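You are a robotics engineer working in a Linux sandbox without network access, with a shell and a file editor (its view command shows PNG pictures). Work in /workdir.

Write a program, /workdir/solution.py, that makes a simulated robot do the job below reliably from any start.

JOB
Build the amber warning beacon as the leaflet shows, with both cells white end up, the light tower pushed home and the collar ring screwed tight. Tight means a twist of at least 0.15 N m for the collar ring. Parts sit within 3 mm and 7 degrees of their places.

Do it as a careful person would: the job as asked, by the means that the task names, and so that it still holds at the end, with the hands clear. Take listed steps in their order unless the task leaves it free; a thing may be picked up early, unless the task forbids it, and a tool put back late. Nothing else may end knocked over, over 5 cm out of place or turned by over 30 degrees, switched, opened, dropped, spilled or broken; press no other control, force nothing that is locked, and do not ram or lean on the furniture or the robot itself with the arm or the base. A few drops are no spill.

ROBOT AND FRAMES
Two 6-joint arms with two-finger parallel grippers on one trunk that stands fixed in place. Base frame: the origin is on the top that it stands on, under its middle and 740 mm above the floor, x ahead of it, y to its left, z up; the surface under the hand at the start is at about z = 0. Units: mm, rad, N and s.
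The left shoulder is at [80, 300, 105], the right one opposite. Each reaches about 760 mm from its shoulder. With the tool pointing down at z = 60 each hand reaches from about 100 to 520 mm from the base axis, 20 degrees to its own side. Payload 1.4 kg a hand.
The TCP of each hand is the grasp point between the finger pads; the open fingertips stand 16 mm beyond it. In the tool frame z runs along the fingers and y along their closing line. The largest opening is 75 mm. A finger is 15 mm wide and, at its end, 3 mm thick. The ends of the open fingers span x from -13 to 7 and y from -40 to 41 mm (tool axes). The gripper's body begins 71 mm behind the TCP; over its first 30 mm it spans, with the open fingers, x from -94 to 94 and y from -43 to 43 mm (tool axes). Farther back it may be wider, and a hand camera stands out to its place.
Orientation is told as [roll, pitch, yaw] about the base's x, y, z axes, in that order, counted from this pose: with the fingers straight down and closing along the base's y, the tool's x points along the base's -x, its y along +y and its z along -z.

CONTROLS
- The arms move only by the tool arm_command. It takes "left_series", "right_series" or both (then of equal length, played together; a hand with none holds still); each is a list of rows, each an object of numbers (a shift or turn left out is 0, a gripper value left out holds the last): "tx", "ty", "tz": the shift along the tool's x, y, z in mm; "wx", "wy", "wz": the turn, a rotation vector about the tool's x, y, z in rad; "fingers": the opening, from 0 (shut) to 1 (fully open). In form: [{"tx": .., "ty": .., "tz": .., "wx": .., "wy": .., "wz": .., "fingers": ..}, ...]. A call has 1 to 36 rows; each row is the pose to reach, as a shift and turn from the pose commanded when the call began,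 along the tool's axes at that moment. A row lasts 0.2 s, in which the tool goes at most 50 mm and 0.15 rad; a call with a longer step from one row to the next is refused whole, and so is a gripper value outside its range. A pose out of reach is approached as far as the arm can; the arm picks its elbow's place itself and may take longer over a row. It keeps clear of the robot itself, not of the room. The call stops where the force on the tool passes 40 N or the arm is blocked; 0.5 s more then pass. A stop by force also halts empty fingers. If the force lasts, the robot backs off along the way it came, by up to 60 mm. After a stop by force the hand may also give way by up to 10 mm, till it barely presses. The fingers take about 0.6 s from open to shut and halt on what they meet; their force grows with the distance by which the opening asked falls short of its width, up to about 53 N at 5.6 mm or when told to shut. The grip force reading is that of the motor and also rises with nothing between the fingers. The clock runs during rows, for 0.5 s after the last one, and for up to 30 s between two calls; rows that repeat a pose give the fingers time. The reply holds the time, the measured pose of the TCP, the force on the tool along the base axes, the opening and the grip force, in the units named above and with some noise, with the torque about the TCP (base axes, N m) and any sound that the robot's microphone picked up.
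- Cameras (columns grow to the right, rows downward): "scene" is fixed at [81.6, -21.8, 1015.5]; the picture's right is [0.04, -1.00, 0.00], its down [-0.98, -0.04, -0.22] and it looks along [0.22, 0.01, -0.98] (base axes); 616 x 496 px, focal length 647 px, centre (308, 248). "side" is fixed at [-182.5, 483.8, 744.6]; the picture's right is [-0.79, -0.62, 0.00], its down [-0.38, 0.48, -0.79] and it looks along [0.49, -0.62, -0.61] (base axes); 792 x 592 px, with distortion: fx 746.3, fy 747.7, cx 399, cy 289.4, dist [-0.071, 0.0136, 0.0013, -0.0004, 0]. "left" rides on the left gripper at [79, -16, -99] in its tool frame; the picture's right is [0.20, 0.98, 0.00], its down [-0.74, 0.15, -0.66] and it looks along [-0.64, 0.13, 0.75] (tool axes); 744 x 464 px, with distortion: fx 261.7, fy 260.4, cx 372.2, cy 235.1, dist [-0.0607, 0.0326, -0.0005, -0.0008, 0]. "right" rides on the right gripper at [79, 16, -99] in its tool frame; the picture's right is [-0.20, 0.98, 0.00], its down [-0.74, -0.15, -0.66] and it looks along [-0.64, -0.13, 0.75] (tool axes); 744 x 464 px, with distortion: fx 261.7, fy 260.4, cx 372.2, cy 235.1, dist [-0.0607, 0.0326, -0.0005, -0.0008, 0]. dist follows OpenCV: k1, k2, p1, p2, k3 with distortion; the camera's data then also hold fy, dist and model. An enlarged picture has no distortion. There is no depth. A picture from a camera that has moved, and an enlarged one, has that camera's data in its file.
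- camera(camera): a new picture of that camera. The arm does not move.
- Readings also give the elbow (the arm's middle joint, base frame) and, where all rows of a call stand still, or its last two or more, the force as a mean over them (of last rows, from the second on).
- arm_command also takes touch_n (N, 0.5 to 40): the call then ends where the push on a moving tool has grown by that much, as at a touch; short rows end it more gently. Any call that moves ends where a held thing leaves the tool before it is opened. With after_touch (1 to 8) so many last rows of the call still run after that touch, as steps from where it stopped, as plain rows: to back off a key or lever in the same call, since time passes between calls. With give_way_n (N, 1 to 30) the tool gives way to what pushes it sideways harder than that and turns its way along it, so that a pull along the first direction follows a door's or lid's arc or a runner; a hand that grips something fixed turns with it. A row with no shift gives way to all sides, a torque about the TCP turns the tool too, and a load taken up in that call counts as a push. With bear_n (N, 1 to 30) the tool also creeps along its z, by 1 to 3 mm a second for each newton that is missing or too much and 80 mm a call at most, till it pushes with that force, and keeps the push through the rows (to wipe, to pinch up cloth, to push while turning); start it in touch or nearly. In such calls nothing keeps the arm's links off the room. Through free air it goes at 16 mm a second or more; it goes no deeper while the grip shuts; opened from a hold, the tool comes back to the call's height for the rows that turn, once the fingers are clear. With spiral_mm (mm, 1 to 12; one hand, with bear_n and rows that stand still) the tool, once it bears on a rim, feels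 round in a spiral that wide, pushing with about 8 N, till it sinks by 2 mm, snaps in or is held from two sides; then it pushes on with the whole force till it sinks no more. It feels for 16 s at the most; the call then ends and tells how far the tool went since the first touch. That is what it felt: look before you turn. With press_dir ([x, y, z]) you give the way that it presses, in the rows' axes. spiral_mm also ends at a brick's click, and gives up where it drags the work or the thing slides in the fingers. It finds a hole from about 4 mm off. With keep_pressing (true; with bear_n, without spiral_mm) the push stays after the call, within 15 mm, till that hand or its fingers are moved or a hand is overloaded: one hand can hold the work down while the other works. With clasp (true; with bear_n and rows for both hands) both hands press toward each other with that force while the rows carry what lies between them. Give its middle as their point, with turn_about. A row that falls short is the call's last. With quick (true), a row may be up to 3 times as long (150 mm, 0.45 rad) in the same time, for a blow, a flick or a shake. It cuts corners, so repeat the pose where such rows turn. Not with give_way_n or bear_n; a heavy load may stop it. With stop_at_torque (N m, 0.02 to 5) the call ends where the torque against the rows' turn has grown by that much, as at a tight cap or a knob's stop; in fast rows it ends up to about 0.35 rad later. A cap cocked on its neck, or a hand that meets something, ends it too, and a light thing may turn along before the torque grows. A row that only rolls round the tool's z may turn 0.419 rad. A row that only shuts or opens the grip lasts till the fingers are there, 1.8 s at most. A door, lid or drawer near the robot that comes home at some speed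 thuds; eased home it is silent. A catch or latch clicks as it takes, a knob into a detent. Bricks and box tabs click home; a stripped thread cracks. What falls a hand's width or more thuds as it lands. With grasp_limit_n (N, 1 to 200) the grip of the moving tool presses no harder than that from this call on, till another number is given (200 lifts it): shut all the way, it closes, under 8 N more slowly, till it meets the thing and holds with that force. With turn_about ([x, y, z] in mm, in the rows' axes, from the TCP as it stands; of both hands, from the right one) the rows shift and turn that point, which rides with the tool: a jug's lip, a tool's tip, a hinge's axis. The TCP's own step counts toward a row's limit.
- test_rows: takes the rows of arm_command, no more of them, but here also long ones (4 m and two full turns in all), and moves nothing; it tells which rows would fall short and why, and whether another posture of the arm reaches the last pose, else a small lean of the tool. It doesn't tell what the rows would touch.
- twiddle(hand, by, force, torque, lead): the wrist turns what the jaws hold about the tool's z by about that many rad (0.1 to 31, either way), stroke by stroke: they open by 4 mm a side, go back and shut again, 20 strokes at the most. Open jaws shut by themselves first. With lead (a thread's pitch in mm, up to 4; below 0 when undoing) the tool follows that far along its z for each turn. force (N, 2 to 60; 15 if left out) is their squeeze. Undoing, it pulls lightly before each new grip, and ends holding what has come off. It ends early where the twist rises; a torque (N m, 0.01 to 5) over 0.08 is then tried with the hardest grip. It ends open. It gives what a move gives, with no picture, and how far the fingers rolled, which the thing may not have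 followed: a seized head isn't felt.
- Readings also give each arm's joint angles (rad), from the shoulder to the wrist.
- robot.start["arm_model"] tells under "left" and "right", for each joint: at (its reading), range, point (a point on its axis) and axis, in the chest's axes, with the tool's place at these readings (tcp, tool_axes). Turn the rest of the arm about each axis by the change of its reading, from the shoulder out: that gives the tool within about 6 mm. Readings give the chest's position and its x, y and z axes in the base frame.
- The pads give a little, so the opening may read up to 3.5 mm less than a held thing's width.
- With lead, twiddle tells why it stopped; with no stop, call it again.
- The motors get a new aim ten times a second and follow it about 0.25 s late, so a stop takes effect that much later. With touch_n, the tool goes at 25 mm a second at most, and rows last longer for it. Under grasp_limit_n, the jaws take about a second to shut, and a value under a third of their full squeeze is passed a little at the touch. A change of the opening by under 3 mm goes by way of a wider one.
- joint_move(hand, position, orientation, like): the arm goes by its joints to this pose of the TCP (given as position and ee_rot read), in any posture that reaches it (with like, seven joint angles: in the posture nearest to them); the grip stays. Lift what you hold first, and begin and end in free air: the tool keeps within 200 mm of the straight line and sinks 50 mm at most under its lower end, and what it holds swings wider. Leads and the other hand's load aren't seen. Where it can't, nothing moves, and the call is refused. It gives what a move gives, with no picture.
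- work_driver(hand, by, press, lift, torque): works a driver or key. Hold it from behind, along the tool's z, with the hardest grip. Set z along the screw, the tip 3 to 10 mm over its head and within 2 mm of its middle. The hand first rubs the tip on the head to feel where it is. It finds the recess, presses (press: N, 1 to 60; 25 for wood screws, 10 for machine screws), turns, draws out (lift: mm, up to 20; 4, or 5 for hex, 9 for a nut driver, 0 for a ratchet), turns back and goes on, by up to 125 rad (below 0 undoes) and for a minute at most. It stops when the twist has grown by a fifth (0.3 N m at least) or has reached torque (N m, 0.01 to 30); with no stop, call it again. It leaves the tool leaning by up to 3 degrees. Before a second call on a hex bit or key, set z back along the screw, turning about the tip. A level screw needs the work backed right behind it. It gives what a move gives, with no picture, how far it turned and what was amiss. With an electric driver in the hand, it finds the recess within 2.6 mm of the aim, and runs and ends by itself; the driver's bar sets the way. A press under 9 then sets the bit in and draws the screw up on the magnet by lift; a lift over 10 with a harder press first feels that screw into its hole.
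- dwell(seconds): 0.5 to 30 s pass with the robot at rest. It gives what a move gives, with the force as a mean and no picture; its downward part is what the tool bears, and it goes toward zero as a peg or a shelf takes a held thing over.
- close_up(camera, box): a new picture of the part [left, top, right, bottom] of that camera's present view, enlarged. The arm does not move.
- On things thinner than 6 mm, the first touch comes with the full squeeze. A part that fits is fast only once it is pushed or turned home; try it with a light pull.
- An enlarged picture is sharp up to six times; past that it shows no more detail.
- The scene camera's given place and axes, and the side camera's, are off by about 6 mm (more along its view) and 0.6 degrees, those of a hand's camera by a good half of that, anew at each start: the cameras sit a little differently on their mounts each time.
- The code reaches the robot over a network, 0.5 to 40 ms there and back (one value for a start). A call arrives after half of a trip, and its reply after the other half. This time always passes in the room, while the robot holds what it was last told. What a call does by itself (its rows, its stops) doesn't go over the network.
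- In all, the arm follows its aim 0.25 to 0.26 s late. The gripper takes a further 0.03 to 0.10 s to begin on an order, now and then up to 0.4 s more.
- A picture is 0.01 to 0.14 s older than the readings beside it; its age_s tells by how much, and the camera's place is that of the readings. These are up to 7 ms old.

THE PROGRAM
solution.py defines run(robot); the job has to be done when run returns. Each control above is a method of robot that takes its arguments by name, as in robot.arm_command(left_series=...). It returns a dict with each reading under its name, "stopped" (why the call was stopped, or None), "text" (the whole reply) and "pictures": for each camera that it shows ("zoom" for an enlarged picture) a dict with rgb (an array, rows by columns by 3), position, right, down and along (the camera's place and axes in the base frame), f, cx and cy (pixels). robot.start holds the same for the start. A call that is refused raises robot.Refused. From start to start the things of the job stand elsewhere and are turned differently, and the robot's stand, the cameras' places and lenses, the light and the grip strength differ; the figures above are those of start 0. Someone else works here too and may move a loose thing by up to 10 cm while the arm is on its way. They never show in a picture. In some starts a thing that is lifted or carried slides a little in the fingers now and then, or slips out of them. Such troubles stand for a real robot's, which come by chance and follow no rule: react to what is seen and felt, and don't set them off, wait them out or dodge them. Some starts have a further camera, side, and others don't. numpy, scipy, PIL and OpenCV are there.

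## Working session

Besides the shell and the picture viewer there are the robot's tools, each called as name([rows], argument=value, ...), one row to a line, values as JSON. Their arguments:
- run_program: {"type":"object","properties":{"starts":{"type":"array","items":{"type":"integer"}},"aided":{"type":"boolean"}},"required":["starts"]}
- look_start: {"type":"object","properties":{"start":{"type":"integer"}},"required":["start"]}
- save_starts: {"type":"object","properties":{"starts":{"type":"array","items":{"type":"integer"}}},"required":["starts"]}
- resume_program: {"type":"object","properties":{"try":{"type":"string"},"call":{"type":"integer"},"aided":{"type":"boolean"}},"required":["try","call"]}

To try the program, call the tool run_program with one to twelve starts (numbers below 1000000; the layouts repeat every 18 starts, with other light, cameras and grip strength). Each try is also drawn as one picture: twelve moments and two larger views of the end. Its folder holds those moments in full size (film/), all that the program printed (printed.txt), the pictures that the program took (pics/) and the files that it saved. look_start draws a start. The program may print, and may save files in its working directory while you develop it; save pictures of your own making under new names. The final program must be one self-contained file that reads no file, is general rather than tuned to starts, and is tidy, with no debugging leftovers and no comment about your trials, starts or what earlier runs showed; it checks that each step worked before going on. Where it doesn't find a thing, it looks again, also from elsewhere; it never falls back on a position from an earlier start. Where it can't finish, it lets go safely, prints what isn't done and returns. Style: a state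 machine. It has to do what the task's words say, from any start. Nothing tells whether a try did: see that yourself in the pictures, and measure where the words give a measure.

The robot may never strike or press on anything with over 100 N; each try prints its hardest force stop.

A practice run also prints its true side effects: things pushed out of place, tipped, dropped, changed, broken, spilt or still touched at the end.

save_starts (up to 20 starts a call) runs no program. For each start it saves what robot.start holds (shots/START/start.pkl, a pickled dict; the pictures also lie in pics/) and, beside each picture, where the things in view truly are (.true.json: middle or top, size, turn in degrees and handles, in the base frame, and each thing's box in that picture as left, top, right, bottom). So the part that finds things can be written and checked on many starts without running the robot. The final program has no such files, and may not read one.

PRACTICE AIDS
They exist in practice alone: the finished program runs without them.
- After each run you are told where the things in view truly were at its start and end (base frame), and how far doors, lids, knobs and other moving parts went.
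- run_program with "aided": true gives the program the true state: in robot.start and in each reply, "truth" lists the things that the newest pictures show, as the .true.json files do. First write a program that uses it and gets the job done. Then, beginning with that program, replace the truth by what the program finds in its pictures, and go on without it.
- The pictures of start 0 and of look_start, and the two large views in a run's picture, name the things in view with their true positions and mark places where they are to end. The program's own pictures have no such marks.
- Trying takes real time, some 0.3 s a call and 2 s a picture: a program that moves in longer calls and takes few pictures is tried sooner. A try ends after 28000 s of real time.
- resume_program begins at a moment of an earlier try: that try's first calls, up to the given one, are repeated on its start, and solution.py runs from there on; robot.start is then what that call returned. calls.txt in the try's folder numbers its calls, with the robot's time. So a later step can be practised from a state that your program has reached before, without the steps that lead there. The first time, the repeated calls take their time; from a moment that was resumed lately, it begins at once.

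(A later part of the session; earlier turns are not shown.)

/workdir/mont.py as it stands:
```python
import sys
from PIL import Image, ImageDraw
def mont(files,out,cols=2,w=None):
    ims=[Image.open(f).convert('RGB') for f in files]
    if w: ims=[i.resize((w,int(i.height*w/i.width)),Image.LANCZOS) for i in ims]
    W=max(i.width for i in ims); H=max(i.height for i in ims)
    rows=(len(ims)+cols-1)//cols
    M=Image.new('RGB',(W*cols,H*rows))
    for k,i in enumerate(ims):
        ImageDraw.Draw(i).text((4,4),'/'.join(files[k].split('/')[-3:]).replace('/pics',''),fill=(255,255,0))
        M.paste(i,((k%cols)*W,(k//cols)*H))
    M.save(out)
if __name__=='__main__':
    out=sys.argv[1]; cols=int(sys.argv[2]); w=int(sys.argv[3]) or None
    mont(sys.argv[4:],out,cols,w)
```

View /workdir/pics/m1.png

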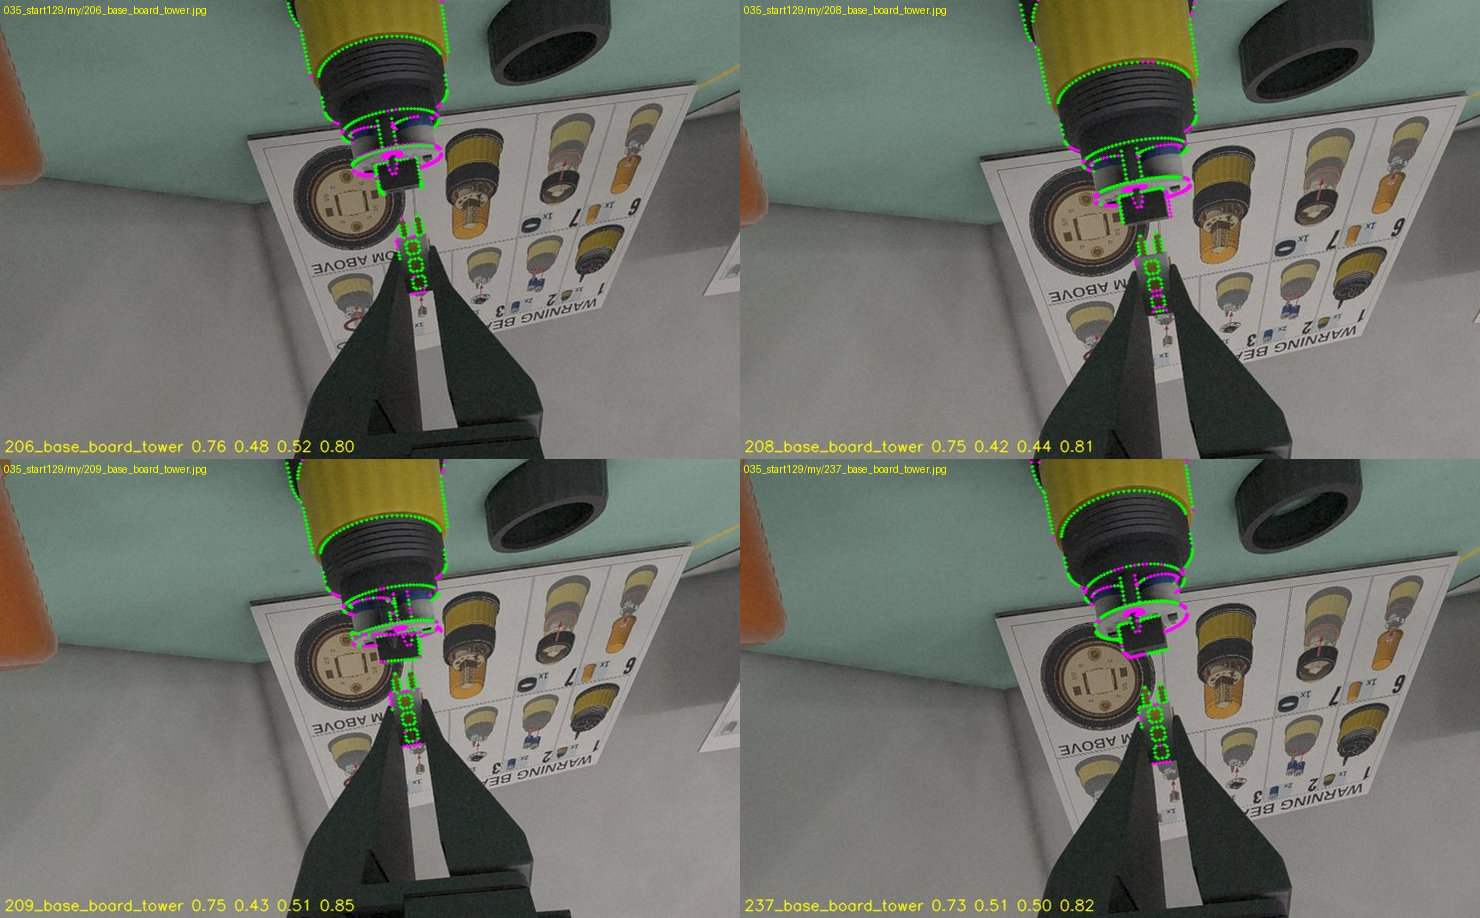

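```bash
cd /workdir && sed -n "305,425p" runs/035_start131/log.txt | grep -v "look base" | cut -c1-200
```

```text
[200 263s] direct => (np.float64(0.95), ('right', (0, -30), 3, False)) cpu 0.1
[200 263s] PICK right tower 
[201 266s]    arm r 10  F [0.2, 0.6, 1.0] T [-0.01, 0.05, 0.01] w 29.2 0.1  
[202 266s] look tower q 0.89 n 70 moved [-0.08  1.65 -0.93] [0.2 0.2 0.2] sd [1.6 1.7 1.5] -> [ 356.  -193.3    5.7] yaw -146.1 tilt 89.8
[203 268s]    arm r 1  F [0.9, 1.8, 1.2] T [-0.03, 0.01, 0.0] w 29.2 0.1  
[204 268s]    arm r 2  F [-0.3, 0.6, 0.4] T [0.02, 0.03, 0.01] w 29.2 0.0  
[205 268s] look tower q 0.85 n 67 moved [-0.26  0.63 -0.73] [-0.1 -0.   0.1] sd [1.5 1.6 1.5] -> [ 355.9 -193.8    5.9] yaw -146.1 tilt 90.1
[206 270s]    arm r 2  F [0.1, -0.3, 0.4] T [0.0, 0.0, -0.01] w 29.2 0.0  
[207 271s]    arm r 1  F [-0.1, -0.9, 1.0] T [0.0, 0.03, 0.0] w 29.2 0.1  
[208 271s]    arm r 1  F [0.1, -0.1, 0.4] T [-0.01, -0.02, -0.04] w 29.2 0.1  
[209 272s]    arm r 1  F [-0.3, 0.5, 0.4] T [0.01, 0.02, 0.0] w 29.2 0.0  
[210 273s]    arm r 1  F [0.2, 1.4, 0.2] T [-0.03, -0.03, -0.02] w 29.2 0.0  
[211 274s]    arm r 1  F [0.3, -0.1, 1.0] T [0.02, 0.01, -0.01] w 29.2 0.0  
[212 274s] look tower q 0.82 n 65 moved [-0.09 -0.28 -0.16] [ 0.1  0.4 -0.2] sd [1.5 1.5 1.5] -> [ 356.  -194.6    6.4] yaw -146.3 tilt 89.7
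[213 275s]    arm r 2  F [0.8, 0.8, -0.8] T [0.0, -0.02, 0.0] w 17.2 0.1  
[214 276s]    arm r 1 {'grasp_limit_n': 30} F [0.3, -1.4, 0.0] T [-0.03, -0.01, 0.01] w 12.1 28.2  
[215 278s]    arm r 4  F [-0.1, 0.0, 0.1] T [0.0, -0.02, -0.01] w 12.1 28.6  
[216 278s] look tower q 0.75 n 38 moved [ 1.56 -2.31 -0.78] [-0.9 -0.1  1.3] sd [1.5 2.1 2.5] -> [ 355.1 -198.    28.7] yaw -143.9 tilt 90.8
[216 278s] STATE 216 fit
[216 278s] == FIT tower
[216 278s] INSERT right tower 3
[217 286s]    arm r 36  F [-0.6, 0.4, 0.6] T [0.02, 0.0, -0.03] w 12.1 28.5  
[218 287s]    arm r 3  F [0.3, 1.9, 0.6] T [-0.01, 0.01, -0.05] w 12.1 28.5  
[218 287s] ALIGN right tower 20 1.5
[219 287s] look board q 1.00 n 35 moved [0.2  0.61 0.47] [ 0.   0.2 -0.4] sd [1. 1. 2.] -> [ 295.1 -285.6   68.2] yaw 33.3 tilt 0.5
[219 287s] look tower q 0.81 n 42 moved [ 0.03  0.13 -1.48] [ 0.6  1.6 -0.2] sd [1.5 2.1 2.5] -> [ 295.4 -285.2   96.8] yaw 33.2 tilt 2.0
[219 287s]   off tower away -0.25 side 0.66 h 18.46 [ 1.3 -0.2 -0. ]
[220 289s]    arm r 2  F [0.1, -1.8, -1.0] T [0.01, -0.01, 0.01] w 12.1 28.1  
[220 289s] ENTER right tower
[220 289s] ALIGN right tower 11 0.45 
[221 289s] look board q 0.97 n 32 moved [-0.06  0.15  0.59] [-0.1  0.1  0. ] sd [1. 1. 2.] -> [ 295.  -284.9   67.7] yaw 33.7 tilt 0.4
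[221 289s] look tower q 0.85 n 44 moved [ 0.01 -0.66 -1.48] [0.2 1.6 0. ] sd [1.5 2.1 2.5] -> [ 294.  -286.8   88.7] yaw 33.3 tilt 1.9
[221 289s]   off tower away 0.21 side -1.87 h 10.83 [ 0.1  0.3 -0.3]
[222 291s]    arm r 1  F [-0.8, -1.2, -0.4] T [-0.01, 0.01, -0.01] w 12.1 28.2  
[223 291s] look board q 0.97 n 33 moved [-0.12  0.33  0.73] [-0.4  0.   0.2] sd [1. 1. 2.] -> [ 294.9 -284.6   67.6] yaw 33.7 tilt 0.6
[223 291s] look tower q 0.85 n 44 moved [ 0.08 -0.57 -1.34] [ 0.1  1.5 -0.1] sd [1.5 2.1 2.5] -> [ 294.6 -286.4   89.5] yaw 33.5 tilt 1.6
[223 291s]   off tower away 0.68 side -1.41 h 11.65 [-0.3  0.1 -0.1]
[224 293s]    arm r 1  F [0.2, -0.9, -0.6] T [-0.03, 0.0, -0.04] w 12.1 28.8  
[225 293s] look board q 1.00 n 32 moved [0.07 0.13 0.57] [-0.2  0.   0.3] sd [1. 1. 2.] -> [ 294.8 -284.5   67.7] yaw 33.8 tilt 0.5
[225 293s] look tower q 0.83 n 43 moved [ 0.12 -0.57 -1.38] [ 0.2  1.5 -0.1] sd [1.5 2.1 2.5] -> [ 294.2 -285.5   88.7] yaw 33.7 tilt 1.5
[225 293s]   off tower away -0.02 side -0.95 h 10.81 [-0.2  0.  -0. ]
[226 294s]    arm r 1  F [-0.5, -0.9, -1.3] T [0.02, 0.0, 0.04] w 12.1 28.5  
[227 294s] look board q 1.00 n 33 moved [0.04 0.09 0.26] [-0.4 -0.2  0.3] sd [1. 1. 2.] -> [ 295.1 -284.6   67.6] yaw 33.6 tilt 0.8
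[227 294s] look tower q 0.83 n 43 moved [ 0.09 -0.54 -1.44] [ 0.2  1.5 -0. ] sd [1.5 2.1 2.5] -> [ 295.2 -284.6   88.8] yaw 33.8 tilt 1.5
[227 294s]   off tower away -0.14 side 0.32 h 10.96 [-0.1  0.1  0.2]
[228 297s]    arm r 6  F [-1.5, -0.2, 1.3] T [0.05, 0.01, 0.01] w 12.1 28.9  
[229 297s] look board q 1.00 n 36 moved [0.35 0.36 0.19] [-1.6  1.2  0.3] sd [1. 1. 2.] -> [ 295.4 -285.1   67.3] yaw 33.6 tilt 2.2
[229 297s] look tower q 0.83 n 43 moved [ 0.09 -0.43 -1.4 ] [ 0.1  1.4 -0. ] sd [1.5 2.1 2.5] -> [ 296.8 -284.2   85.3] yaw 33.8 tilt 1.1
[229 297s]   off tower away 0.27 side 1.39 h 7.82 [-0.2 -0.4  0.2]
[230 299s]    arm r 2  F [0.4, -0.3, -0.5] T [0.02, 0.02, 0.0] w 12.1 28.3  
[230 299s] ALIGN right tower 11 0.45 
[231 299s] look board q 0.95 n 36 moved [0.3  0.51 2.55] [-3.4  1.3  0.5] sd [1. 1. 2.] -> [ 295.4 -285.1   69.7] yaw 33.8 tilt 3.7
[231 299s] look tower q 0.83 n 43 moved [ 0.07 -0.42 -1.45] [ 0.1  1.6 -0.1] sd [1.5 2.1 2.5] -> [ 297.1 -283.9   87.8] yaw 33.8 tilt 1.2
[231 299s]   off tower away 0.49 side 1.55 h 7.97 [-0.2 -0.4  0.1]
[232 301s]    arm r 1  F [0.0, 0.1, -1.1] T [0.03, 0.0, 0.0] w 12.1 27.9  
[233 301s] look board q 0.62 n 23 moved [ 0.88 -1.74  0.92] [-1.  -0.2 -0.1] sd [1. 1. 2.] -> [ 295.8 -287.5   68. ] yaw 33.1 tilt 1.3
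[233 301s] look board q 1.00 n 35 moved [-1.11  1.73  3.95] [-2.7  3.6 -0.6] sd [4. 4. 4.] -> [ 294.7 -285.8   71.9] yaw 32.6 tilt 5.2
[233 301s] look tower q 0.83 n 43 moved [ 0.1  -0.38 -1.42] [0.2 1.4 0. ] sd [1.5 2.1 2.5] -> [ 296.4 -284.5   90.8] yaw 33.9 tilt 1.2
[233 301s]   off tower away 0.16 side 1.24 h 8.75 [ 0.2 -0.3  1.2]
[234 304s]    arm r 1  F [-0.4, 0.3, -0.2] T [0.0, -0.02, 0.02] w 12.1 28.1  
[235 304s] look board q 0.33 n 12 moved [ 0.68 -1.55  0.7 ] [-0.3  0.5 -0.1] sd [1. 1. 2.] -> [ 295.7 -287.8   67.4] yaw 33.1 tilt 0.8
[235 304s] look board q 0.77 n 27 moved [-1.12 -0.09  4.7 ] [-7.1  6.2 -3.2] sd [4. 4. 4.] -> [ 294.6 -287.9   72.1] yaw 29.9 tilt 10.2
[235 304s] look tower q 0.85 n 44 moved [ 0.08 -0.35 -1.4 ] [ 0.2  1.5 -0. ] sd [1.5 2.1 2.5] -> [ 295.6 -285.4   94.7] yaw 33.1 tilt 1.1
[235 304s]   off tower away -1.24 side 0.78 h 12.63 [ 0.1 -0.4  3.2]
[236 306s]    arm r 1  F [-0.3, -0.4, 0.6] T [-0.03, -0.04, 0.01] w 12.1 28.7  
[237 306s] look board q 0.58 n 22 moved [ 0.89 -3.12  1.88] [-1.3  0.   0.5] sd [1. 1. 2.] -> [ 295.9 -289.3   69. ] yaw 33.8 tilt 1.6
[237 306s] look board q 1.00 n 35 moved [-1.32  2.63  6.37] [-1.8  3.  -3.9] sd [4. 4. 4.] -> [ 294.6 -286.7   75.3] yaw 30.0 tilt 4.6
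[237 306s] look tower q 0.85 n 44 moved [ 0.02 -0.35 -1.36] [ 0.1  1.5 -0.1] sd [1.4 2.2 2.5] -> [ 296.3 -285.6   93.8] yaw 30.1 tilt 1.4
[237 306s]   off tower away 0.18 side 1.31 h 8.18 [-0.1 -0.2  0.3]
[238 309s]    arm r 1  F [0.0, 0.2, -1.3] T [0.03, -0.04, 0.01] w 12.1 28.9  
[239 309s] look board q 0.24 n 9 moved [-0.22 -2.64  0.91] [-0.   0.4 -0.3] sd [1. 1. 2.] -> [ 294.8 -288.4   67.6] yaw 33.0 tilt 0.4
[239 309s] look board q 0.66 n 23 moved [-0.66 -1.28  1.5 ] [-13.3   2.9  -3.1] sd [4. 4. 4.] -> [ 294.2 -289.7   69.1] yaw 29.8 tilt 13.9
[239 309s] look tower q 0.85 n 45 moved [ 0.04 -0.38 -1.35] [ 0.3  1.5 -0.1] sd [1.4 2.2 2.5] -> [ 295.  -285.8   95.5] yaw 30.0 tilt 1.9
[239 309s]   off tower away -1.04 side 1.13 h 16.49 [-0.1  0.5  0.3]
[240 312s]    arm r 2  F [-2.4, -0.4, 1.4] T [-0.01, 0.06, 0.03] w 12.1 28.4  
[241 312s] look board q 0.26 n 10 moved [ 0.23 -2.8   0.77] [0.1 0.4 0. ] sd [1. 1. 2.] -> [ 295.3 -289.    67.6] yaw 33.3 tilt 0.4
[241 312s] look board q 1.00 n 35 moved [-0.91  0.97  6.78] [-4.1 -0.1 -4.3] sd [4. 4. 4.] -> [ 294.4 -288.    74.4] yaw 28.9 tilt 4.2
[241 312s] look tower q 0.83 n 44 moved [ 0.02 -0.32 -1.3 ] [ 0.2  1.4 -0.1] sd [1.3 2.2 2.5] -> [ 295.6 -286.8   92.9] yaw 29.6 tilt 1.3
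[241 312s]   off tower away 0.26 side 1.31 h 8.22 [ 0.2 -0.2  0.7]
[242 314s]    arm r 1  F [0.2, -0.1, 0.0] T [0.01, -0.02, 0.02] w 12.1 28.7  
[243 314s] look board q 0.20 n 7 moved [-1.51 -2.74  0.71] [-0.2  0.3 -0.4] sd [1. 1. 2.] -> [ 293.3 -289.    67.4] yaw 32.9 tilt 0.6
[243 314s] look board q 1.00 n 36 moved [ 0.08 -0.14  7.54] [-2.6  0.4 -5.1] sd [4. 4. 4.] -> [ 293.4 -289.2   75. ] yaw 27.8 tilt 3.2
[243 314s] look tower q 0.83 n 44 moved [ 0.07 -0.31 -1.28] [ 0.3  1.3 -0. ] sd [1.3 2.2 2.5] -> [ 294.4 -288.    94.6] yaw 28.9 tilt 1.2
[243 314s]   off tower away -0.05 side 1.21 h 9.34 [-0.  -0.1  1.1]
[244 316s]    arm r 1  F [0.2, -0.6, -0.1] T [0.01, 0.01, 0.03] w 12.1 28.3  
[245 316s] look board q 0.06 n 1 moved [ 0.1   0.13 -0.06] [ 0. -0. -0.] sd [1. 1. 2.] -> [ 295.  -286.2   66.4] yaw 33.2 tilt 0.3
[245 316s] look board q 0.70 n 26 moved [-1.14 -6.22  3.72] [-8.8  3.1 -9.2] sd [4. 4. 4.] -> [ 293.9 -292.4   70.1] yaw 24.1 tilt 9.6
[245 316s] look tower q 0.85 n 44 moved [ 0.06 -0.39 -1.43] [ 0.2  1.5 -0.1] sd [1.3 2.2 2.5] -> [ 294.  -289.3   95.7] yaw 27.9 tilt 1.2
[245 316s]   off tower away -1.72 side 0.74 h 15.64 [-0.1 -0.3  3.9]
[246 319s]    arm r 2  F [0.1, -1.8, -1.1] T [0.02, -0.01, 0.02] w 12.1 28.5  
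[247 319s] look board q 0.12 n 4 moved [-2.44 -0.47 -0.59] [ 0.3 -0.1 -0.2] sd [1. 1. 2.] -> [ 292.5 -286.8   65.7] yaw 33.1 tilt 0.2
[247 319s] look board q 0.83 n 20 moved [  3.36 -10.39   1.29] [-20.2   8.6  -1.7] sd [4. 4. 4.] -> [ 295.8 -297.2   67. ] yaw 31.4 tilt 22.0
[247 319s] look tower q 0.85 n 44 moved [-0.02 -0.35 -1.36] [ 0.4  1.5 -0.1] sd [1.2 2.3 2.5] -> [ 295.  -290.9   90.7] yaw 24.0 tilt 1.8
[247 319s]   off tower away -3.72 side -0.22 h 14.31 [ 0.   0.3 -7.3]
[248 322s]    arm r 2  F [0.3, 2.7, 1.2] T [-0.02, 0.05, 0.01] w 12.1 28.1  
[249 322s] look board q 0.32 n 8 moved [ 1.69 -2.76  0.54] [ 0.5 -0.1 -0.7] sd [1. 1. 2.] -> [ 296.7 -288.6   66.6] yaw 32.5 tilt 0.2
[249 322s] look board q 0.74 n 26 moved [  2.1  -10.96   3.93] [-14.2   5.8  -5.4] sd [4. 4. 4.] -> [ 298.8 -299.5   70.5] yaw 27.1 tilt 15.1
[249 322s] look tower q 0.85 n 45 moved [ 0.04 -0.32 -1.18] [ 0.2  1.3 -0.1] sd [1.4 2.2 2.5] -> [ 297.7 -295.9   92.4] yaw 30.5 tilt 1.4
[249 322s]   off tower away -2.61 side -0.80 h 11.90 [-0.9 -0.1  3.5]
[250 323s]    arm r 1  F [-0.9, -0.8, 1.2] T [0.0, 0.02, 0.0] w 12.1 28.9  
[250 323s] !! SETBACK fit the tower cannot be lined up with its seat | align:1880 < g:2361 < enter:1902 < g:2361
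[250 323s] == RECOVER tower
[251 324s]    arm r 3  F [0.2, -0.2, 0.3] T [0.0, -0.03, -0.03] w 12.1 28.4  
[251 324s] STATE 251 fit
[251 324s] == FIT tower
```

```bash
cd /workdir && ls runs/035_start131/my | grep -E "board|tower" | head -40 | tr '\n' ' '; python mont.py pics/m1.png 2 740 runs/035_start131/my/227_* runs/035_start131/my/229_* runs/035_start131/my/231_* runs/035_start131/my/243_*; for r in 029_start0 033_start109 033_start110 033_start111 033_start112 033_start113 033_start114 033_start115 033_start116; do echo == $r; grep -E "off tower|PRESS_HOME|press_home|heard|direct =>.*, (-?[0-9]+)\), 3" runs/$r/log.txt | head -14 | cut -c1-170; done
```

```text
049_tower.jpg 063_board.jpg 151_board.jpg 153_board.jpg 156_board.jpg 160_board.jpg 162_base_board.jpg 164_base_board.jpg 166_base_board.jpg 168_base_board.jpg 170_base_board.jpg 176_base_board.jpg 178_tower.jpg 181_tower.jpg 188_tower.jpg 192_tower.jpg 194_tower.jpg 200_tower.jpg 202_tower.jpg 205_tower.jpg 212_tower.jpg 216_tower.jpg 219_base_board_tower.jpg 221_base_board_tower.jpg 223_base_board_tower.jpg 225_base_board_tower.jpg 227_base_board_tower.jpg 229_base_board_tower.jpg 231_base_board_tower.jpg 233_base_board_tower.jpg 235_base_board_tower.jpg 237_base_board_tower.jpg 239_base_board_tower.jpg 241_base_board_tower.jpg 243_base_board_tower.jpg 245_base_board_tower.jpg 247_base_board_tower.jpg 249_base_board_tower.jpg 253_base_board_tower.jpg 255_base_board_tower.jpg == 029_start0
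[190 259s] direct => (np.float64(3.81), ('right', (1, 12), 3, False)) cpu 0.0
[209 283s] direct => (np.float64(1.27), ('right', (0, -24), 3, False)) cpu 0.1
[236 322s] PRESS_HOME right tower
[240 326s]    arm r 3  F [0.0, 0.8, 10.5] T [0.09, 0.01, -0.01] w 12.2 31.1  heard: snap
[242 328s] press_home => True cpu 0.0
== 033_start109
[185 257s] direct => (np.float64(2.29), ('right', (1, 35), 3, False)) cpu 0.1
[218 296s] PRESS_HOME right tower
[221 299s]    arm r 3  F [1.3, 0.5, 6.6] T [0.07, 0.01, 0.04] w 12.2 27.0  heard: snap
[223 301s] press_home => True cpu 0.0
== 033_start110
[181 240s] direct => (np.float64(0.88), ('right', (0, -35), 3, False)) cpu 0.1
[202 270s] PRESS_HOME right tower
[205 273s]    arm r 3  F [0.0, 0.9, 7.6] T [-0.07, -0.03, 0.0] w 12.0 25.6  heard: snap
[207 276s] press_home => True cpu 0.0
[300 410s] direct => (np.float64(0.57), ('right', (3, -12), 3, False)) cpu 0.1
== 033_start111
[148 221s] direct => (np.float64(4.67), ('right', (1, 12), 3, False)) cpu 0.1
[169 246s] direct => (np.float64(2.36), ('right', (1, 24), 3, False)) cpu 0.1
[199 287s] PRESS_HOME right tower
[202 291s]    arm r 3  F [0.7, -0.5, 7.3] T [-0.04, -0.13, 0.0] w 12.2 26.8  heard: snap
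[204 293s] press_home => True cpu 0.0
[231 328s] direct => (np.float64(0.72), ('right', (3, -12), 3, False)) cpu 0.1
== 033_start112
== 033_start113
== 033_start114
== 033_start115
[157 233s] direct => (np.float64(0.93), ('right', (0, -24), 3, False)) cpu 0.1
[177 265s] direct => (np.float64(0.93), ('right', (0, -24), 3, False)) cpu 0.1
[197 302s] direct => (np.float64(0.93), ('right', (0, -24), 3, False)) cpu 0.0
[217 349s] direct => (np.float64(0.93), ('right', (0, -24), 3, False)) cpu 0.0
[243 385s] direct => (np.float64(0.95), ('right', (0, -24), 3, False)) cpu 0.1
[269 425s] direct => (np.float64(0.96), ('right', (0, -24), 3, False)) cpu 0.0
== 033_start116
[275 464s] direct => (np.float64(2.13), ('right', (0, -12), 3, False)) cpu 0.1
[311 509s] PRESS_HOME right tower
[320 520s] press_home => False cpu 0.1
[337 546s] direct => (np.float64(0.88), ('right', (0, -35), 3, False)) cpu 0.1
[377 604s] direct => (np.float64(2.11), ('right', (0, -12), 3, False)) cpu 0.1
```

View /workdir/pics/m1.png

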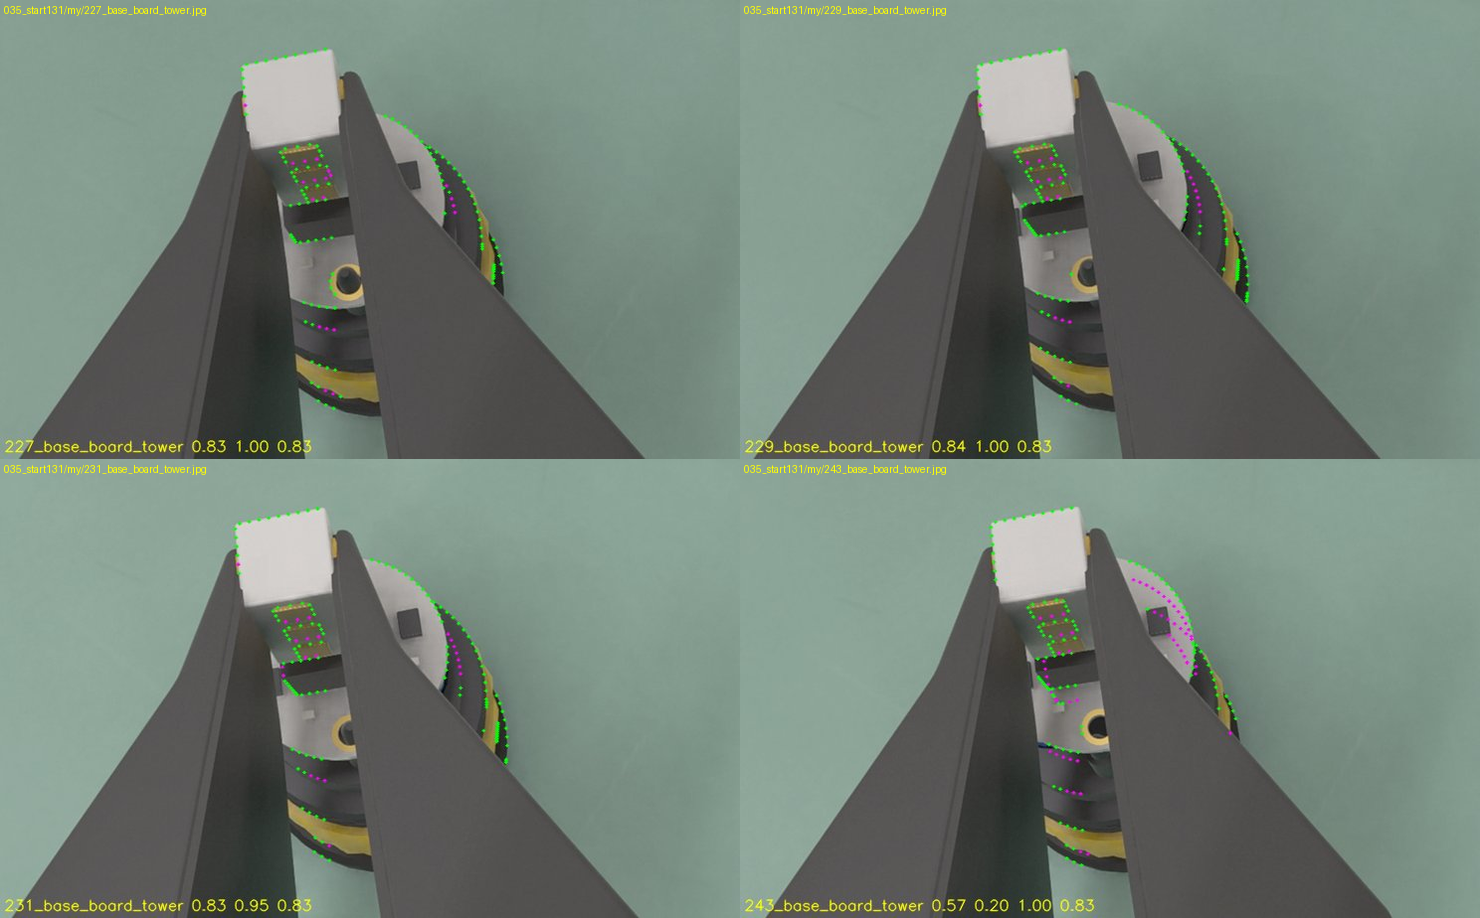

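```bash
cd /workdir && ls runs/035_start131/pics | sed -n '95,150p' | tr '\n' ' '; grep -n "close_up" runs/035_start131/calls.txt | sed -n '55,80p' | cut -c1-120
```

```text
061_zoom.json 061_zoom.png 063_zoom.json 063_zoom.png 066_zoom.json 066_zoom.png 068_zoom.json 068_zoom.png 071_zoom.json 071_zoom.png 074_zoom.json 074_zoom.png 077_zoom.json 077_zoom.png 079_zoom.json 079_zoom.png 084_zoom.json 084_zoom.png 087_zoom.json 087_zoom.png 093_zoom.json 093_zoom.png 096_zoom.json 096_zoom.png 099_zoom.json 099_zoom.png 106_zoom.json 106_zoom.png 111_zoom.json 111_zoom.png 114_zoom.json 114_zoom.png 116_zoom.json 116_zoom.png 118_zoom.json 118_zoom.png 120_zoom.json 120_zoom.png 122_zoom.json 122_zoom.png 124_zoom.json 124_zoom.png 127_zoom.json 127_zoom.png 129_zoom.json 129_zoom.png 136_zoom.json 136_zoom.png 138_zoom.json 138_zoom.png 141_zoom.json 141_zoom.png 143_zoom.json 143_zoom.png 148_zoom.json 148_zoom.png 110:110 170.2 s close_up
112:112 171.7 s close_up
114:114 174.3 s close_up
120:120 181.0 s close_up
122:122 185.2 s close_up
125:125 187.2 s close_up
127:127 188.4 s close_up
131:131 191.8 s close_up
133:133 195.0 s close_up
135:135 196.5 s close_up
137:137 198.1 s close_up
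139:139 199.4 s close_up
141:141 200.7 s close_up
143:143 203.0 s close_up
149:149 210.6 s close_up
151:151 215.1 s close_up
153:153 216.3 s close_up
156:156 218.2 s close_up
160:160 221.9 s close_up
162:162 224.5 s close_up
164:164 226.2 s close_up
166:166 227.8 s close_up
168:168 229.2 s close_up
170:170 231.4 s close_up
176:176 237.6 s close_up
178:178 243.8 s close_up
```

```bash
cd /workdir && python mont.py pics/m1.png 2 740 runs/035_start131/my/063_board.jpg runs/035_start131/my/176_base_board.jpg runs/035_start131/my/049_tower.jpg runs/035_start131/my/212_tower.jpg; cat src/20_vision.py src/35_calib.py
```

```text
# ---------------------------------------------------------------- pictures and fitting

RAY_STEPS = np.r_[np.arange(0.6, 6, 0.6), np.arange(6, 36, 1.2), np.arange(36, 108, 3.0), np.arange(108, 220, 6.0)]
TURN_STEP = 12 * DEG
CUE_WEIGHTS = np.array(list(CUES.values()), np.float32)


def camera_pose(picture):
    axes = np.array([picture["right"], picture["down"], picture["along"]], float).T
    return frame(picture["position"], orthonormal(axes))


class View:
    """A picture with the pose of its camera and the things, as (shape, pose), that may hide others in it."""

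    def __init__(self, picture, pose=None, screens=()):
        self.rgb = picture["rgb"].astype(np.float32)
        self.logs = np.log(cv2.GaussianBlur(self.rgb, (0, 0), 1.0) + 12)
        self.size = np.array(self.rgb.shape[1::-1])
        self.pose = camera_pose(picture) if pose is None else pose
        self.focal = np.array([picture["f"], picture.get("fy", picture["f"])], float)
        self.centre = np.array([picture["cx"], picture["cy"]], float) - 0.5
        self.dist = np.array(picture.get("dist", np.zeros(5)), float)
        self.screens = list(screens)

    @property
    def eye(self):
        return self.pose[:3, 3]

    def project(self, points):
        local = apply(inverse(self.pose), points)
        flat = np.clip(local[..., :2] / np.maximum(local[..., 2:], 1e-3), -3, 3)
        square = (flat ** 2).sum(-1, keepdims=True)
        return flat * (1 + self.dist[0] * square + self.dist[1] * square ** 2) * self.focal + self.centre

    def on_plane(self, pixels, z):
        seen = flat = (np.asarray(pixels, float) - self.centre) / self.focal
        for _ in range(6):
            square = (flat ** 2).sum(-1, keepdims=True)
            flat = seen / (1 + self.dist[0] * square + self.dist[1] * square ** 2)
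        rays = np.concatenate([flat, np.ones_like(flat[..., :1])], -1) @ self.pose[:3, :3].T
        return self.eye + rays * (z - self.eye[2]) / np.minimum(rays[..., 2:], -1e-3)

    def scale(self, point):
        """Pixels per mm at a point."""
        return self.focal[0] / max(apply(inverse(self.pose), point)[2], 1.0)

    def holds(self, pixels, margin=3):
        return ((pixels > margin) & (pixels < self.size - 1 - margin)).all(-1)

    def hidden(self, points, screens):
        rays = points[:, None] + RAY_STEPS[:, None] * unit(self.eye - points)[:, None]
        covered = np.zeros(len(points), bool)
        for shape, pose in screens:
            covered |= (shape.distance(apply(inverse(pose), rays)) < -0.12).any(1)
        return covered

    def read(self, image, pixels):
        pixels = pixels.astype(np.float32)
        return cv2.remap(image, pixels[..., 0], pixels[..., 1], cv2.INTER_LINEAR, borderMode=cv2.BORDER_REPLICATE)


class Trace:
    """The points of a shape's edges that a view shows, with their places and normals in the picture."""

    def __init__(self, view, shape, pose, chosen=None):
        points, tangents, sides, keep = shape.sample(apply(inverse(pose), view.eye))
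        points = apply(pose, points)
        if chosen is None:
            chosen = np.flatnonzero(keep)
            chosen = chosen[~view.hidden(points[chosen], [(shape, pose)] + view.screens)]
        self.chosen, self.points, self.cues = chosen, points[chosen], shape.cues[chosen]
        self.pixels = view.project(self.points)
        ahead = unit(view.project(self.points + 0.1 * tangents[chosen] @ pose[:3, :3].T) - self.pixels)
        inward = view.project(self.points + 0.1 * unit(sides[chosen]) @ pose[:3, :3].T) - self.pixels
        normals = ahead[:, ::-1] * [1, -1]
        self.normals = normals * np.sign((normals * inward).sum(1))[:, None]


def find_edges(view, trace, reach):
    """For each traced point: how far along its normal the picture's edge lies, and how strong that edge is."""
    half = int(np.ceil(reach)) + 4
    offsets = np.arange(-half, half + 1)
    along = trace.normals[:, ::-1] * [1, -1]
    pixels = trace.pixels[:, None] + offsets[:, None] * trace.normals[:, None]
    colours = np.mean([view.read(view.rgb, pixels + k * along[:, None]) for k in (-2, -1, 0, 1, 2)], 0)
    signal = (np.log(colours + 12) * CUE_WEIGHTS[trace.cues][:, None]).sum(-1)
    rise = 3 * ndimage.gaussian_filter1d(signal, 1.2, axis=1, order=1, mode="nearest")
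    peaks = (rise >= np.roll(rise, 1, 1)) & (rise >= np.roll(rise, -1, 1)) & (np.abs(offsets) <= half - 4)
    merit = np.where(peaks, np.tanh(rise / 0.4), -1) * np.exp(-(offsets / reach) ** 2)
    best, rows = merit.argmax(1).clip(4, 2 * half - 4), np.arange(len(merit))
    window = colours[rows[:, None], best[:, None] + np.arange(-4, 5)]
    step = window[:, 6] - window[:, 2]
    slopes = np.maximum((np.diff(window, axis=1) * step[:, None]).sum(-1), 0) ** 2
    slopes *= [0.2, 0.8, 1, 1, 1, 1, 0.8, 0.2]
    fine = (slopes * np.arange(-3.5, 4)).sum(1) / np.maximum(slopes.sum(1), 1e-6)
    strength = np.where(merit[rows, best] > 0, rise[rows, best], 0) * view.holds(trace.pixels)
    return offsets[best] + fine, strength


class Fit:
    """A fitted pose, the share of edge points that were met, and the pose's information matrix."""

    def __init__(self, pose, quality=0.0, count=0, information=None):
        self.pose, self.quality, self.count = pose, quality, count
        self.information = np.zeros((6, 6)) if information is None else information


def fit(view, shape, pose, spread, reach=2.0):
    """Draws a shape's edges onto those of the picture. `spread` tells how well the pose is known: six
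    deviations (shift and turn, base axes) or their covariance; `reach` is the first search range in mm."""
    spread = np.asarray(spread, float)
    prior = np.diag(1 / spread ** 2) if spread.ndim == 1 else np.linalg.inv(spread)
    if not shape.period:
        prior[3:, 3:] += 1e6 * np.outer(pose[:3, 2], pose[:3, 2])
    scale, start, chosen = view.scale(pose[:3, 3]), pose, None
    ranges = np.geomspace(max(reach * scale, 2.5), max(0.3 * scale, 2.0), 7)
    for turn, span in enumerate(ranges):
        trace = Trace(view, shape, pose, None if turn in (0, 3) else chosen)
        chosen = trace.chosen
        if len(chosen) < 8:
            return Fit(start)
        gaps, strength = find_edges(view, trace, span)
        arms = trace.points - pose[:3, 3]
        moves = [np.broadcast_to(axis, arms.shape) for axis in np.eye(3)] + [np.cross(axis, arms) for axis in np.eye(3)]
        jacobian = np.stack([((view.project(trace.points + 1e-3 * move) - trace.pixels) * trace.normals).sum(1) / 1e-3
                             for move in moves], 1)
        trust = np.clip((strength - 0.05) / 0.25, 0, 1)
        twist, drift = np.zeros(6), twist_to(start, pose)
        for width in np.geomspace(span, max(span / 4, 0.9), 5):
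            weights = trust / (1 + ((gaps - jacobian @ twist) / width) ** 2) ** 2 / (2 * width) ** 2
            information = (jacobian.T * weights) @ jacobian
            twist = np.linalg.solve(information + prior, (jacobian.T * weights) @ gaps - prior @ drift)
        pose = nudged(pose, twist)
    met = (np.abs(gaps - jacobian @ twist) < max(0.22 * scale, 1.2)) & (strength > 0.12)
    shown = view.holds(trace.pixels)
    return Fit(pose, met.sum() / max(shown.sum(), 0.5 * len(shown)), int(met.sum()), information)


def search(view, shape, pose, radius, grain=1.5):
    """Slides a shape over the picture, by up to `radius` mm on the level; gives the best few (score, pose)."""
    trace = Trace(view, shape, pose)
    if len(trace.chosen) < 8:
        return [(-1.0, pose)]
    centre = trace.points.mean(0)
    scale = view.scale(centre)
    gap = max(grain * scale * 0.8, 1.0)
    steps = np.arange(-np.ceil(radius / grain), np.ceil(radius / grain) + 1) * grain
    shifts = np.array([(x, y, 0) for x in steps for y in steps if np.hypot(x, y) <= radius + 1e-6])
    slides = view.project(centre + shifts) - view.project(centre)
    some = slice(None, None, max(1, len(trace.chosen) // 110))
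    pixels, normals = trace.pixels[some] + slides[:, None], gap * trace.normals[some]
    contrast = view.read(view.logs, pixels + normals) - view.read(view.logs, pixels - normals)
    scores = (np.tanh((contrast * CUE_WEIGHTS[trace.cues[some]]).sum(-1) / 0.5) * view.holds(pixels)).mean(1)
    peaks = []
    while len(peaks) < 3 and scores.max() > -1:
        best = shifts[scores.argmax()]
        peaks.append((float(scores.max()), shifted(pose, best)))
        scores[np.linalg.norm(shifts - best, axis=1) < 2.1 * grain] = -1
    return peaks


def find(view, shape, pose, doubt):
    """Searches for a shape as far from `pose` as the covariance `doubt` allows, and fits it."""
    radius = 3 * np.sqrt(max(doubt[0, 0], doubt[1, 1]))
    period = 2 * np.pi if tilt_of(pose) > 1 else shape.period
    counts = np.minimum([2, 2, 3] * np.sqrt(np.diag(doubt)[3:]), [0.5, 0.5, period / 2]) // TURN_STEP
    rolls, pitches, yaws = (np.arange(-count, count + 1) * TURN_STEP for count in counts)
    turns = {*itertools.product(rolls, pitches, [0.0]), *itertools.product([0.0], [0.0], yaws)}
    guesses = [nudged(pose, np.r_[0, 0, 0, turn]) for turn in sorted(turns)]
    found = [peak for guess in guesses for peak in search(view, shape, guess, radius, np.clip(radius / 10, 0.8, 2.5))]
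    guesses = [guess for _, guess in sorted(found, key=first, reverse=True)[:1 + int(min(radius / 4, 4))]] + [pose]
    guesses = [fit(view, shape, guess, doubt, np.clip(radius / 5, 1.5, 3)).pose for guess in guesses]
    return max((fit(view, shape, guess, doubt, 1.0) for guess in guesses), key=lambda result: result.quality)


# ---------------------------------------------------------------- calibration

POSE_NOISE = np.r_[[0.7] * 3, [0.25 * DEG] * 3]
UNKNOWN = np.r_[[40.0] * 3, [0.5] * 3]


def fit_noise(result, eye):
    """The covariance of a fitted pose. Its distance from the eye hangs on the exact size of its outline."""
    depth = np.r_[0.004 * (result.pose[:3, 3] - eye), 0, 0, 0]
    return 4 * np.linalg.inv(result.information + np.diag(UNKNOWN ** -2.0)) + np.outer(depth, depth)


class Landmark:
    """A thing for as long as it stays put: its best pose, and the first guess with its deviations."""

    def __init__(self, pose, spread):
        self.pose, self.guess, self.spread = pose, pose, np.asarray(spread, float)


class Calibration:
    """Finds the errors of both arms and the poses of landmarks from all that the hand cameras have seen."""

    def __init__(self, arms):
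        self.arms, self.sightings, self.landmarks = arms, [], []
        self.covariance = None
        self.solve()

    def add(self, arm, landmark, result):
        if landmark not in self.landmarks:
            self.landmarks.append(landmark)
        pose = arm.pose
        lever = np.eye(6)
        lever[:3, 3:] = -cross_matrix(result.pose[:3, 3] - pose[:3, 3])
        noise = fit_noise(result, arm.camera[:3, 3]) + (lever * POSE_NOISE ** 2) @ lever.T
        self.sightings.append((arm, arm.joints, inverse(arm.camera) @ result.pose, np.linalg.inv(noise), landmark))
        self.solve()

    def columns(self, item):
        if item in self.arms:
            return 18 * self.arms.index(item) + np.arange(18)
        return 18 * len(self.arms) + 6 * self.landmarks.index(item) + np.arange(6)

    def solve(self):
        for turn in range(4 if len(self.sightings) < 12 else 2):
            size = 18 * len(self.arms) + 6 * len(self.landmarks)
            normal, gradient = np.zeros((size, size)), np.zeros(size)

            def weigh(columns, jacobian, residual, weight):
                normal[np.ix_(columns, columns)] += jacobian.T @ weight @ jacobian
                gradient[columns] += jacobian.T @ weight @ residual

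            for arm in self.arms:
                weigh(self.columns(arm), np.eye(18), arm.errors, np.diag(ARM_ERRORS ** -2.0))
                tip = arm.pose_at(arm.home)[:3, 3]
                weigh(self.columns(arm), arm.error_jacobian(arm.home, tip)[:3], tip - arm.chain(arm.home)[0][:3, 3],
                      np.eye(3) / 7.0 ** 2)
            for mark in self.landmarks:
                weigh(self.columns(mark), np.eye(6), twist_to(mark.guess, mark.pose), np.diag(mark.spread ** -2.0))
            for index, (arm, q, seen, weight, mark) in enumerate(self.sightings):
                pose = arm.pose_at(q) @ arm.mount @ seen
                residual = twist_to(mark.pose, pose)
                fresh = turn == 0 and index == len(self.sightings) - 1
                trust = 1.0 if fresh else 1 / (1 + residual @ weight @ residual / 16)
                weigh(np.r_[self.columns(arm), self.columns(mark)],
                      np.hstack([arm.error_jacobian(q, pose[:3, 3]), -np.eye(6)]), residual, trust * weight)
            self.covariance = np.linalg.inv(normal)
            step = -self.covariance @ gradient
            for arm in self.arms:
                arm.errors = arm.errors + step[self.columns(arm)]
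            for mark in self.landmarks:
                mark.pose = nudged(mark.pose, step[self.columns(mark)])

    def doubt(self, arm, landmark):
        """The covariance of a landmark's pose as this arm's camera will see it now."""
        jacobian, columns = arm.error_jacobian(arm.joints, landmark.pose[:3, 3]), self.columns(arm)
        own = np.diag(4 * POSE_NOISE ** 2)
        if landmark in self.landmarks:
            jacobian, columns = np.hstack([jacobian, -np.eye(6)]), np.r_[columns, self.columns(landmark)]
        else:
            own = own + np.diag(landmark.spread ** 2)
        return jacobian @ self.covariance[np.ix_(columns, columns)] @ jacobian.T + own
```

View /workdir/pics/m1.png

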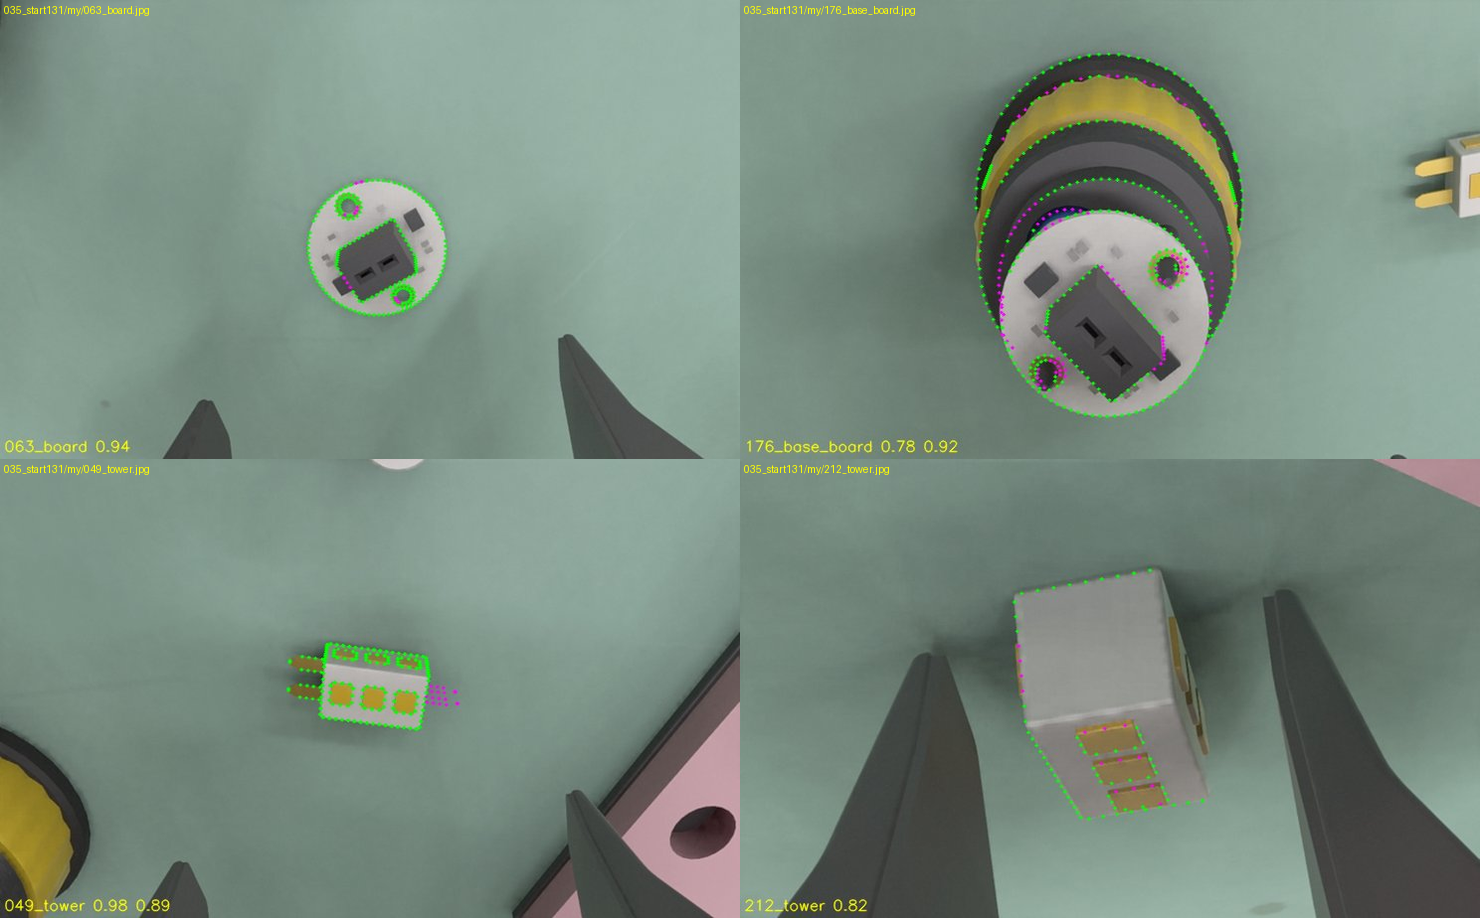

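```bash
cd /workdir && grep -nE "SITE|site =>|direct =>|staged =>|SETBACK|STATE" runs/035_start128/log.txt | cut -c1-200 | head -60
```

```text
5:[2 0s] STATE 2 search
66:[70 98s] STATE 70 site
67:[70 98s] == SITE cell
68:[70 98s] SITE 
69:[70 98s] site => ('right', (np.float64(4.974188368183839), 0), 0.0, '[ 304.5 -333.1    0. ] yaw 22.3 tilt 0.0') cpu 25.5
93:[91 151s] STATE 91 fetch
96:[91 151s] direct => (np.float64(0.29), ('right', 0, 3, False)) cpu 0.6
101:[94 156s] !! SETBACK fetch the cell is not where it was expected | must_see:1742 < pick:1781 < g:2361 < carry_out:2183
114:[100 169s] !! SETBACK measure the cell is not where it was expected | inspect:1765 < g:2361 < measure:2148 < g:2411
116:[100 169s] STATE 100 fetch
119:[100 169s] direct => (np.float64(0.64), ('right', 0, 3, False)) cpu 0.7
137:[116 191s] STATE 116 fit
163:[128 209s] STATE 128 check
169:[130 211s] STATE 130 search
178:[142 222s] STATE 142 fetch
181:[142 222s] direct => (np.float64(1.61), ('right', 0, 7, False)) cpu 1.2
195:[154 233s] STATE 154 fit
234:[172 255s] STATE 172 check
240:[174 258s] STATE 174 fetch
243:[174 258s] direct => (np.float64(0.31), ('right', (3, 0), 0, False)) cpu 0.1
256:[185 270s] STATE 185 fit
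294:[203 292s] STATE 203 check
300:[205 295s] STATE 205 fetch
303:[205 295s] direct => (inf, None) cpu 0.1
305:[205 295s] staged => None cpu 0.1
306:[205 295s] !! SETBACK fetch no way to take the tower to its place | fetch:2171 < g:2411
308:[205 295s] STATE 205 site
309:[205 295s] == SITE tower
310:[205 295s] SITE 
311:[205 295s] site => None cpu 0.6
312:[205 295s] STATE 205 fetch
315:[205 295s] direct => (inf, None) cpu 0.0
317:[205 295s] staged => None cpu 0.1
318:[205 295s] !! SETBACK fetch no way to take the tower to its place | fetch:2171 < g:2411
320:[205 295s] STATE 205 site
321:[205 295s] == SITE tower
322:[205 295s] SITE 
323:[205 295s] site => None cpu 0.6
324:[205 295s] STATE 205 fetch
327:[205 295s] direct => (inf, None) cpu 0.0
329:[205 295s] staged => None cpu 0.0
330:[205 295s] !! SETBACK fetch no way to take the tower to its place | fetch:2171 < g:2411
332:[205 295s] STATE 205 site
333:[205 295s] == SITE tower
334:[205 295s] SITE 
335:[205 295s] site => None cpu 9.6
336:[205 295s] STATE 205 fetch
339:[205 295s] direct => (inf, None) cpu 0.0
341:[205 295s] staged => None cpu 0.0
342:[205 295s] !! SETBACK fetch no way to take the tower to its place | fetch:2171 < g:2411
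344:[205 295s] STATE 205 site
345:[205 295s] == SITE tower
346:[205 295s] SITE 
347:[205 295s] site => None cpu 0.4
348:[205 295s] STATE 205 fetch
351:[205 295s] direct => (inf, None) cpu 0.0
353:[205 295s] staged => None cpu 0.0
354:[205 295s] !! SETBACK fetch no way to take the tower to its place | fetch:2171 < g:2411
356:[205 295s] STATE 205 site
357:[205 295s] == SITE tower
```

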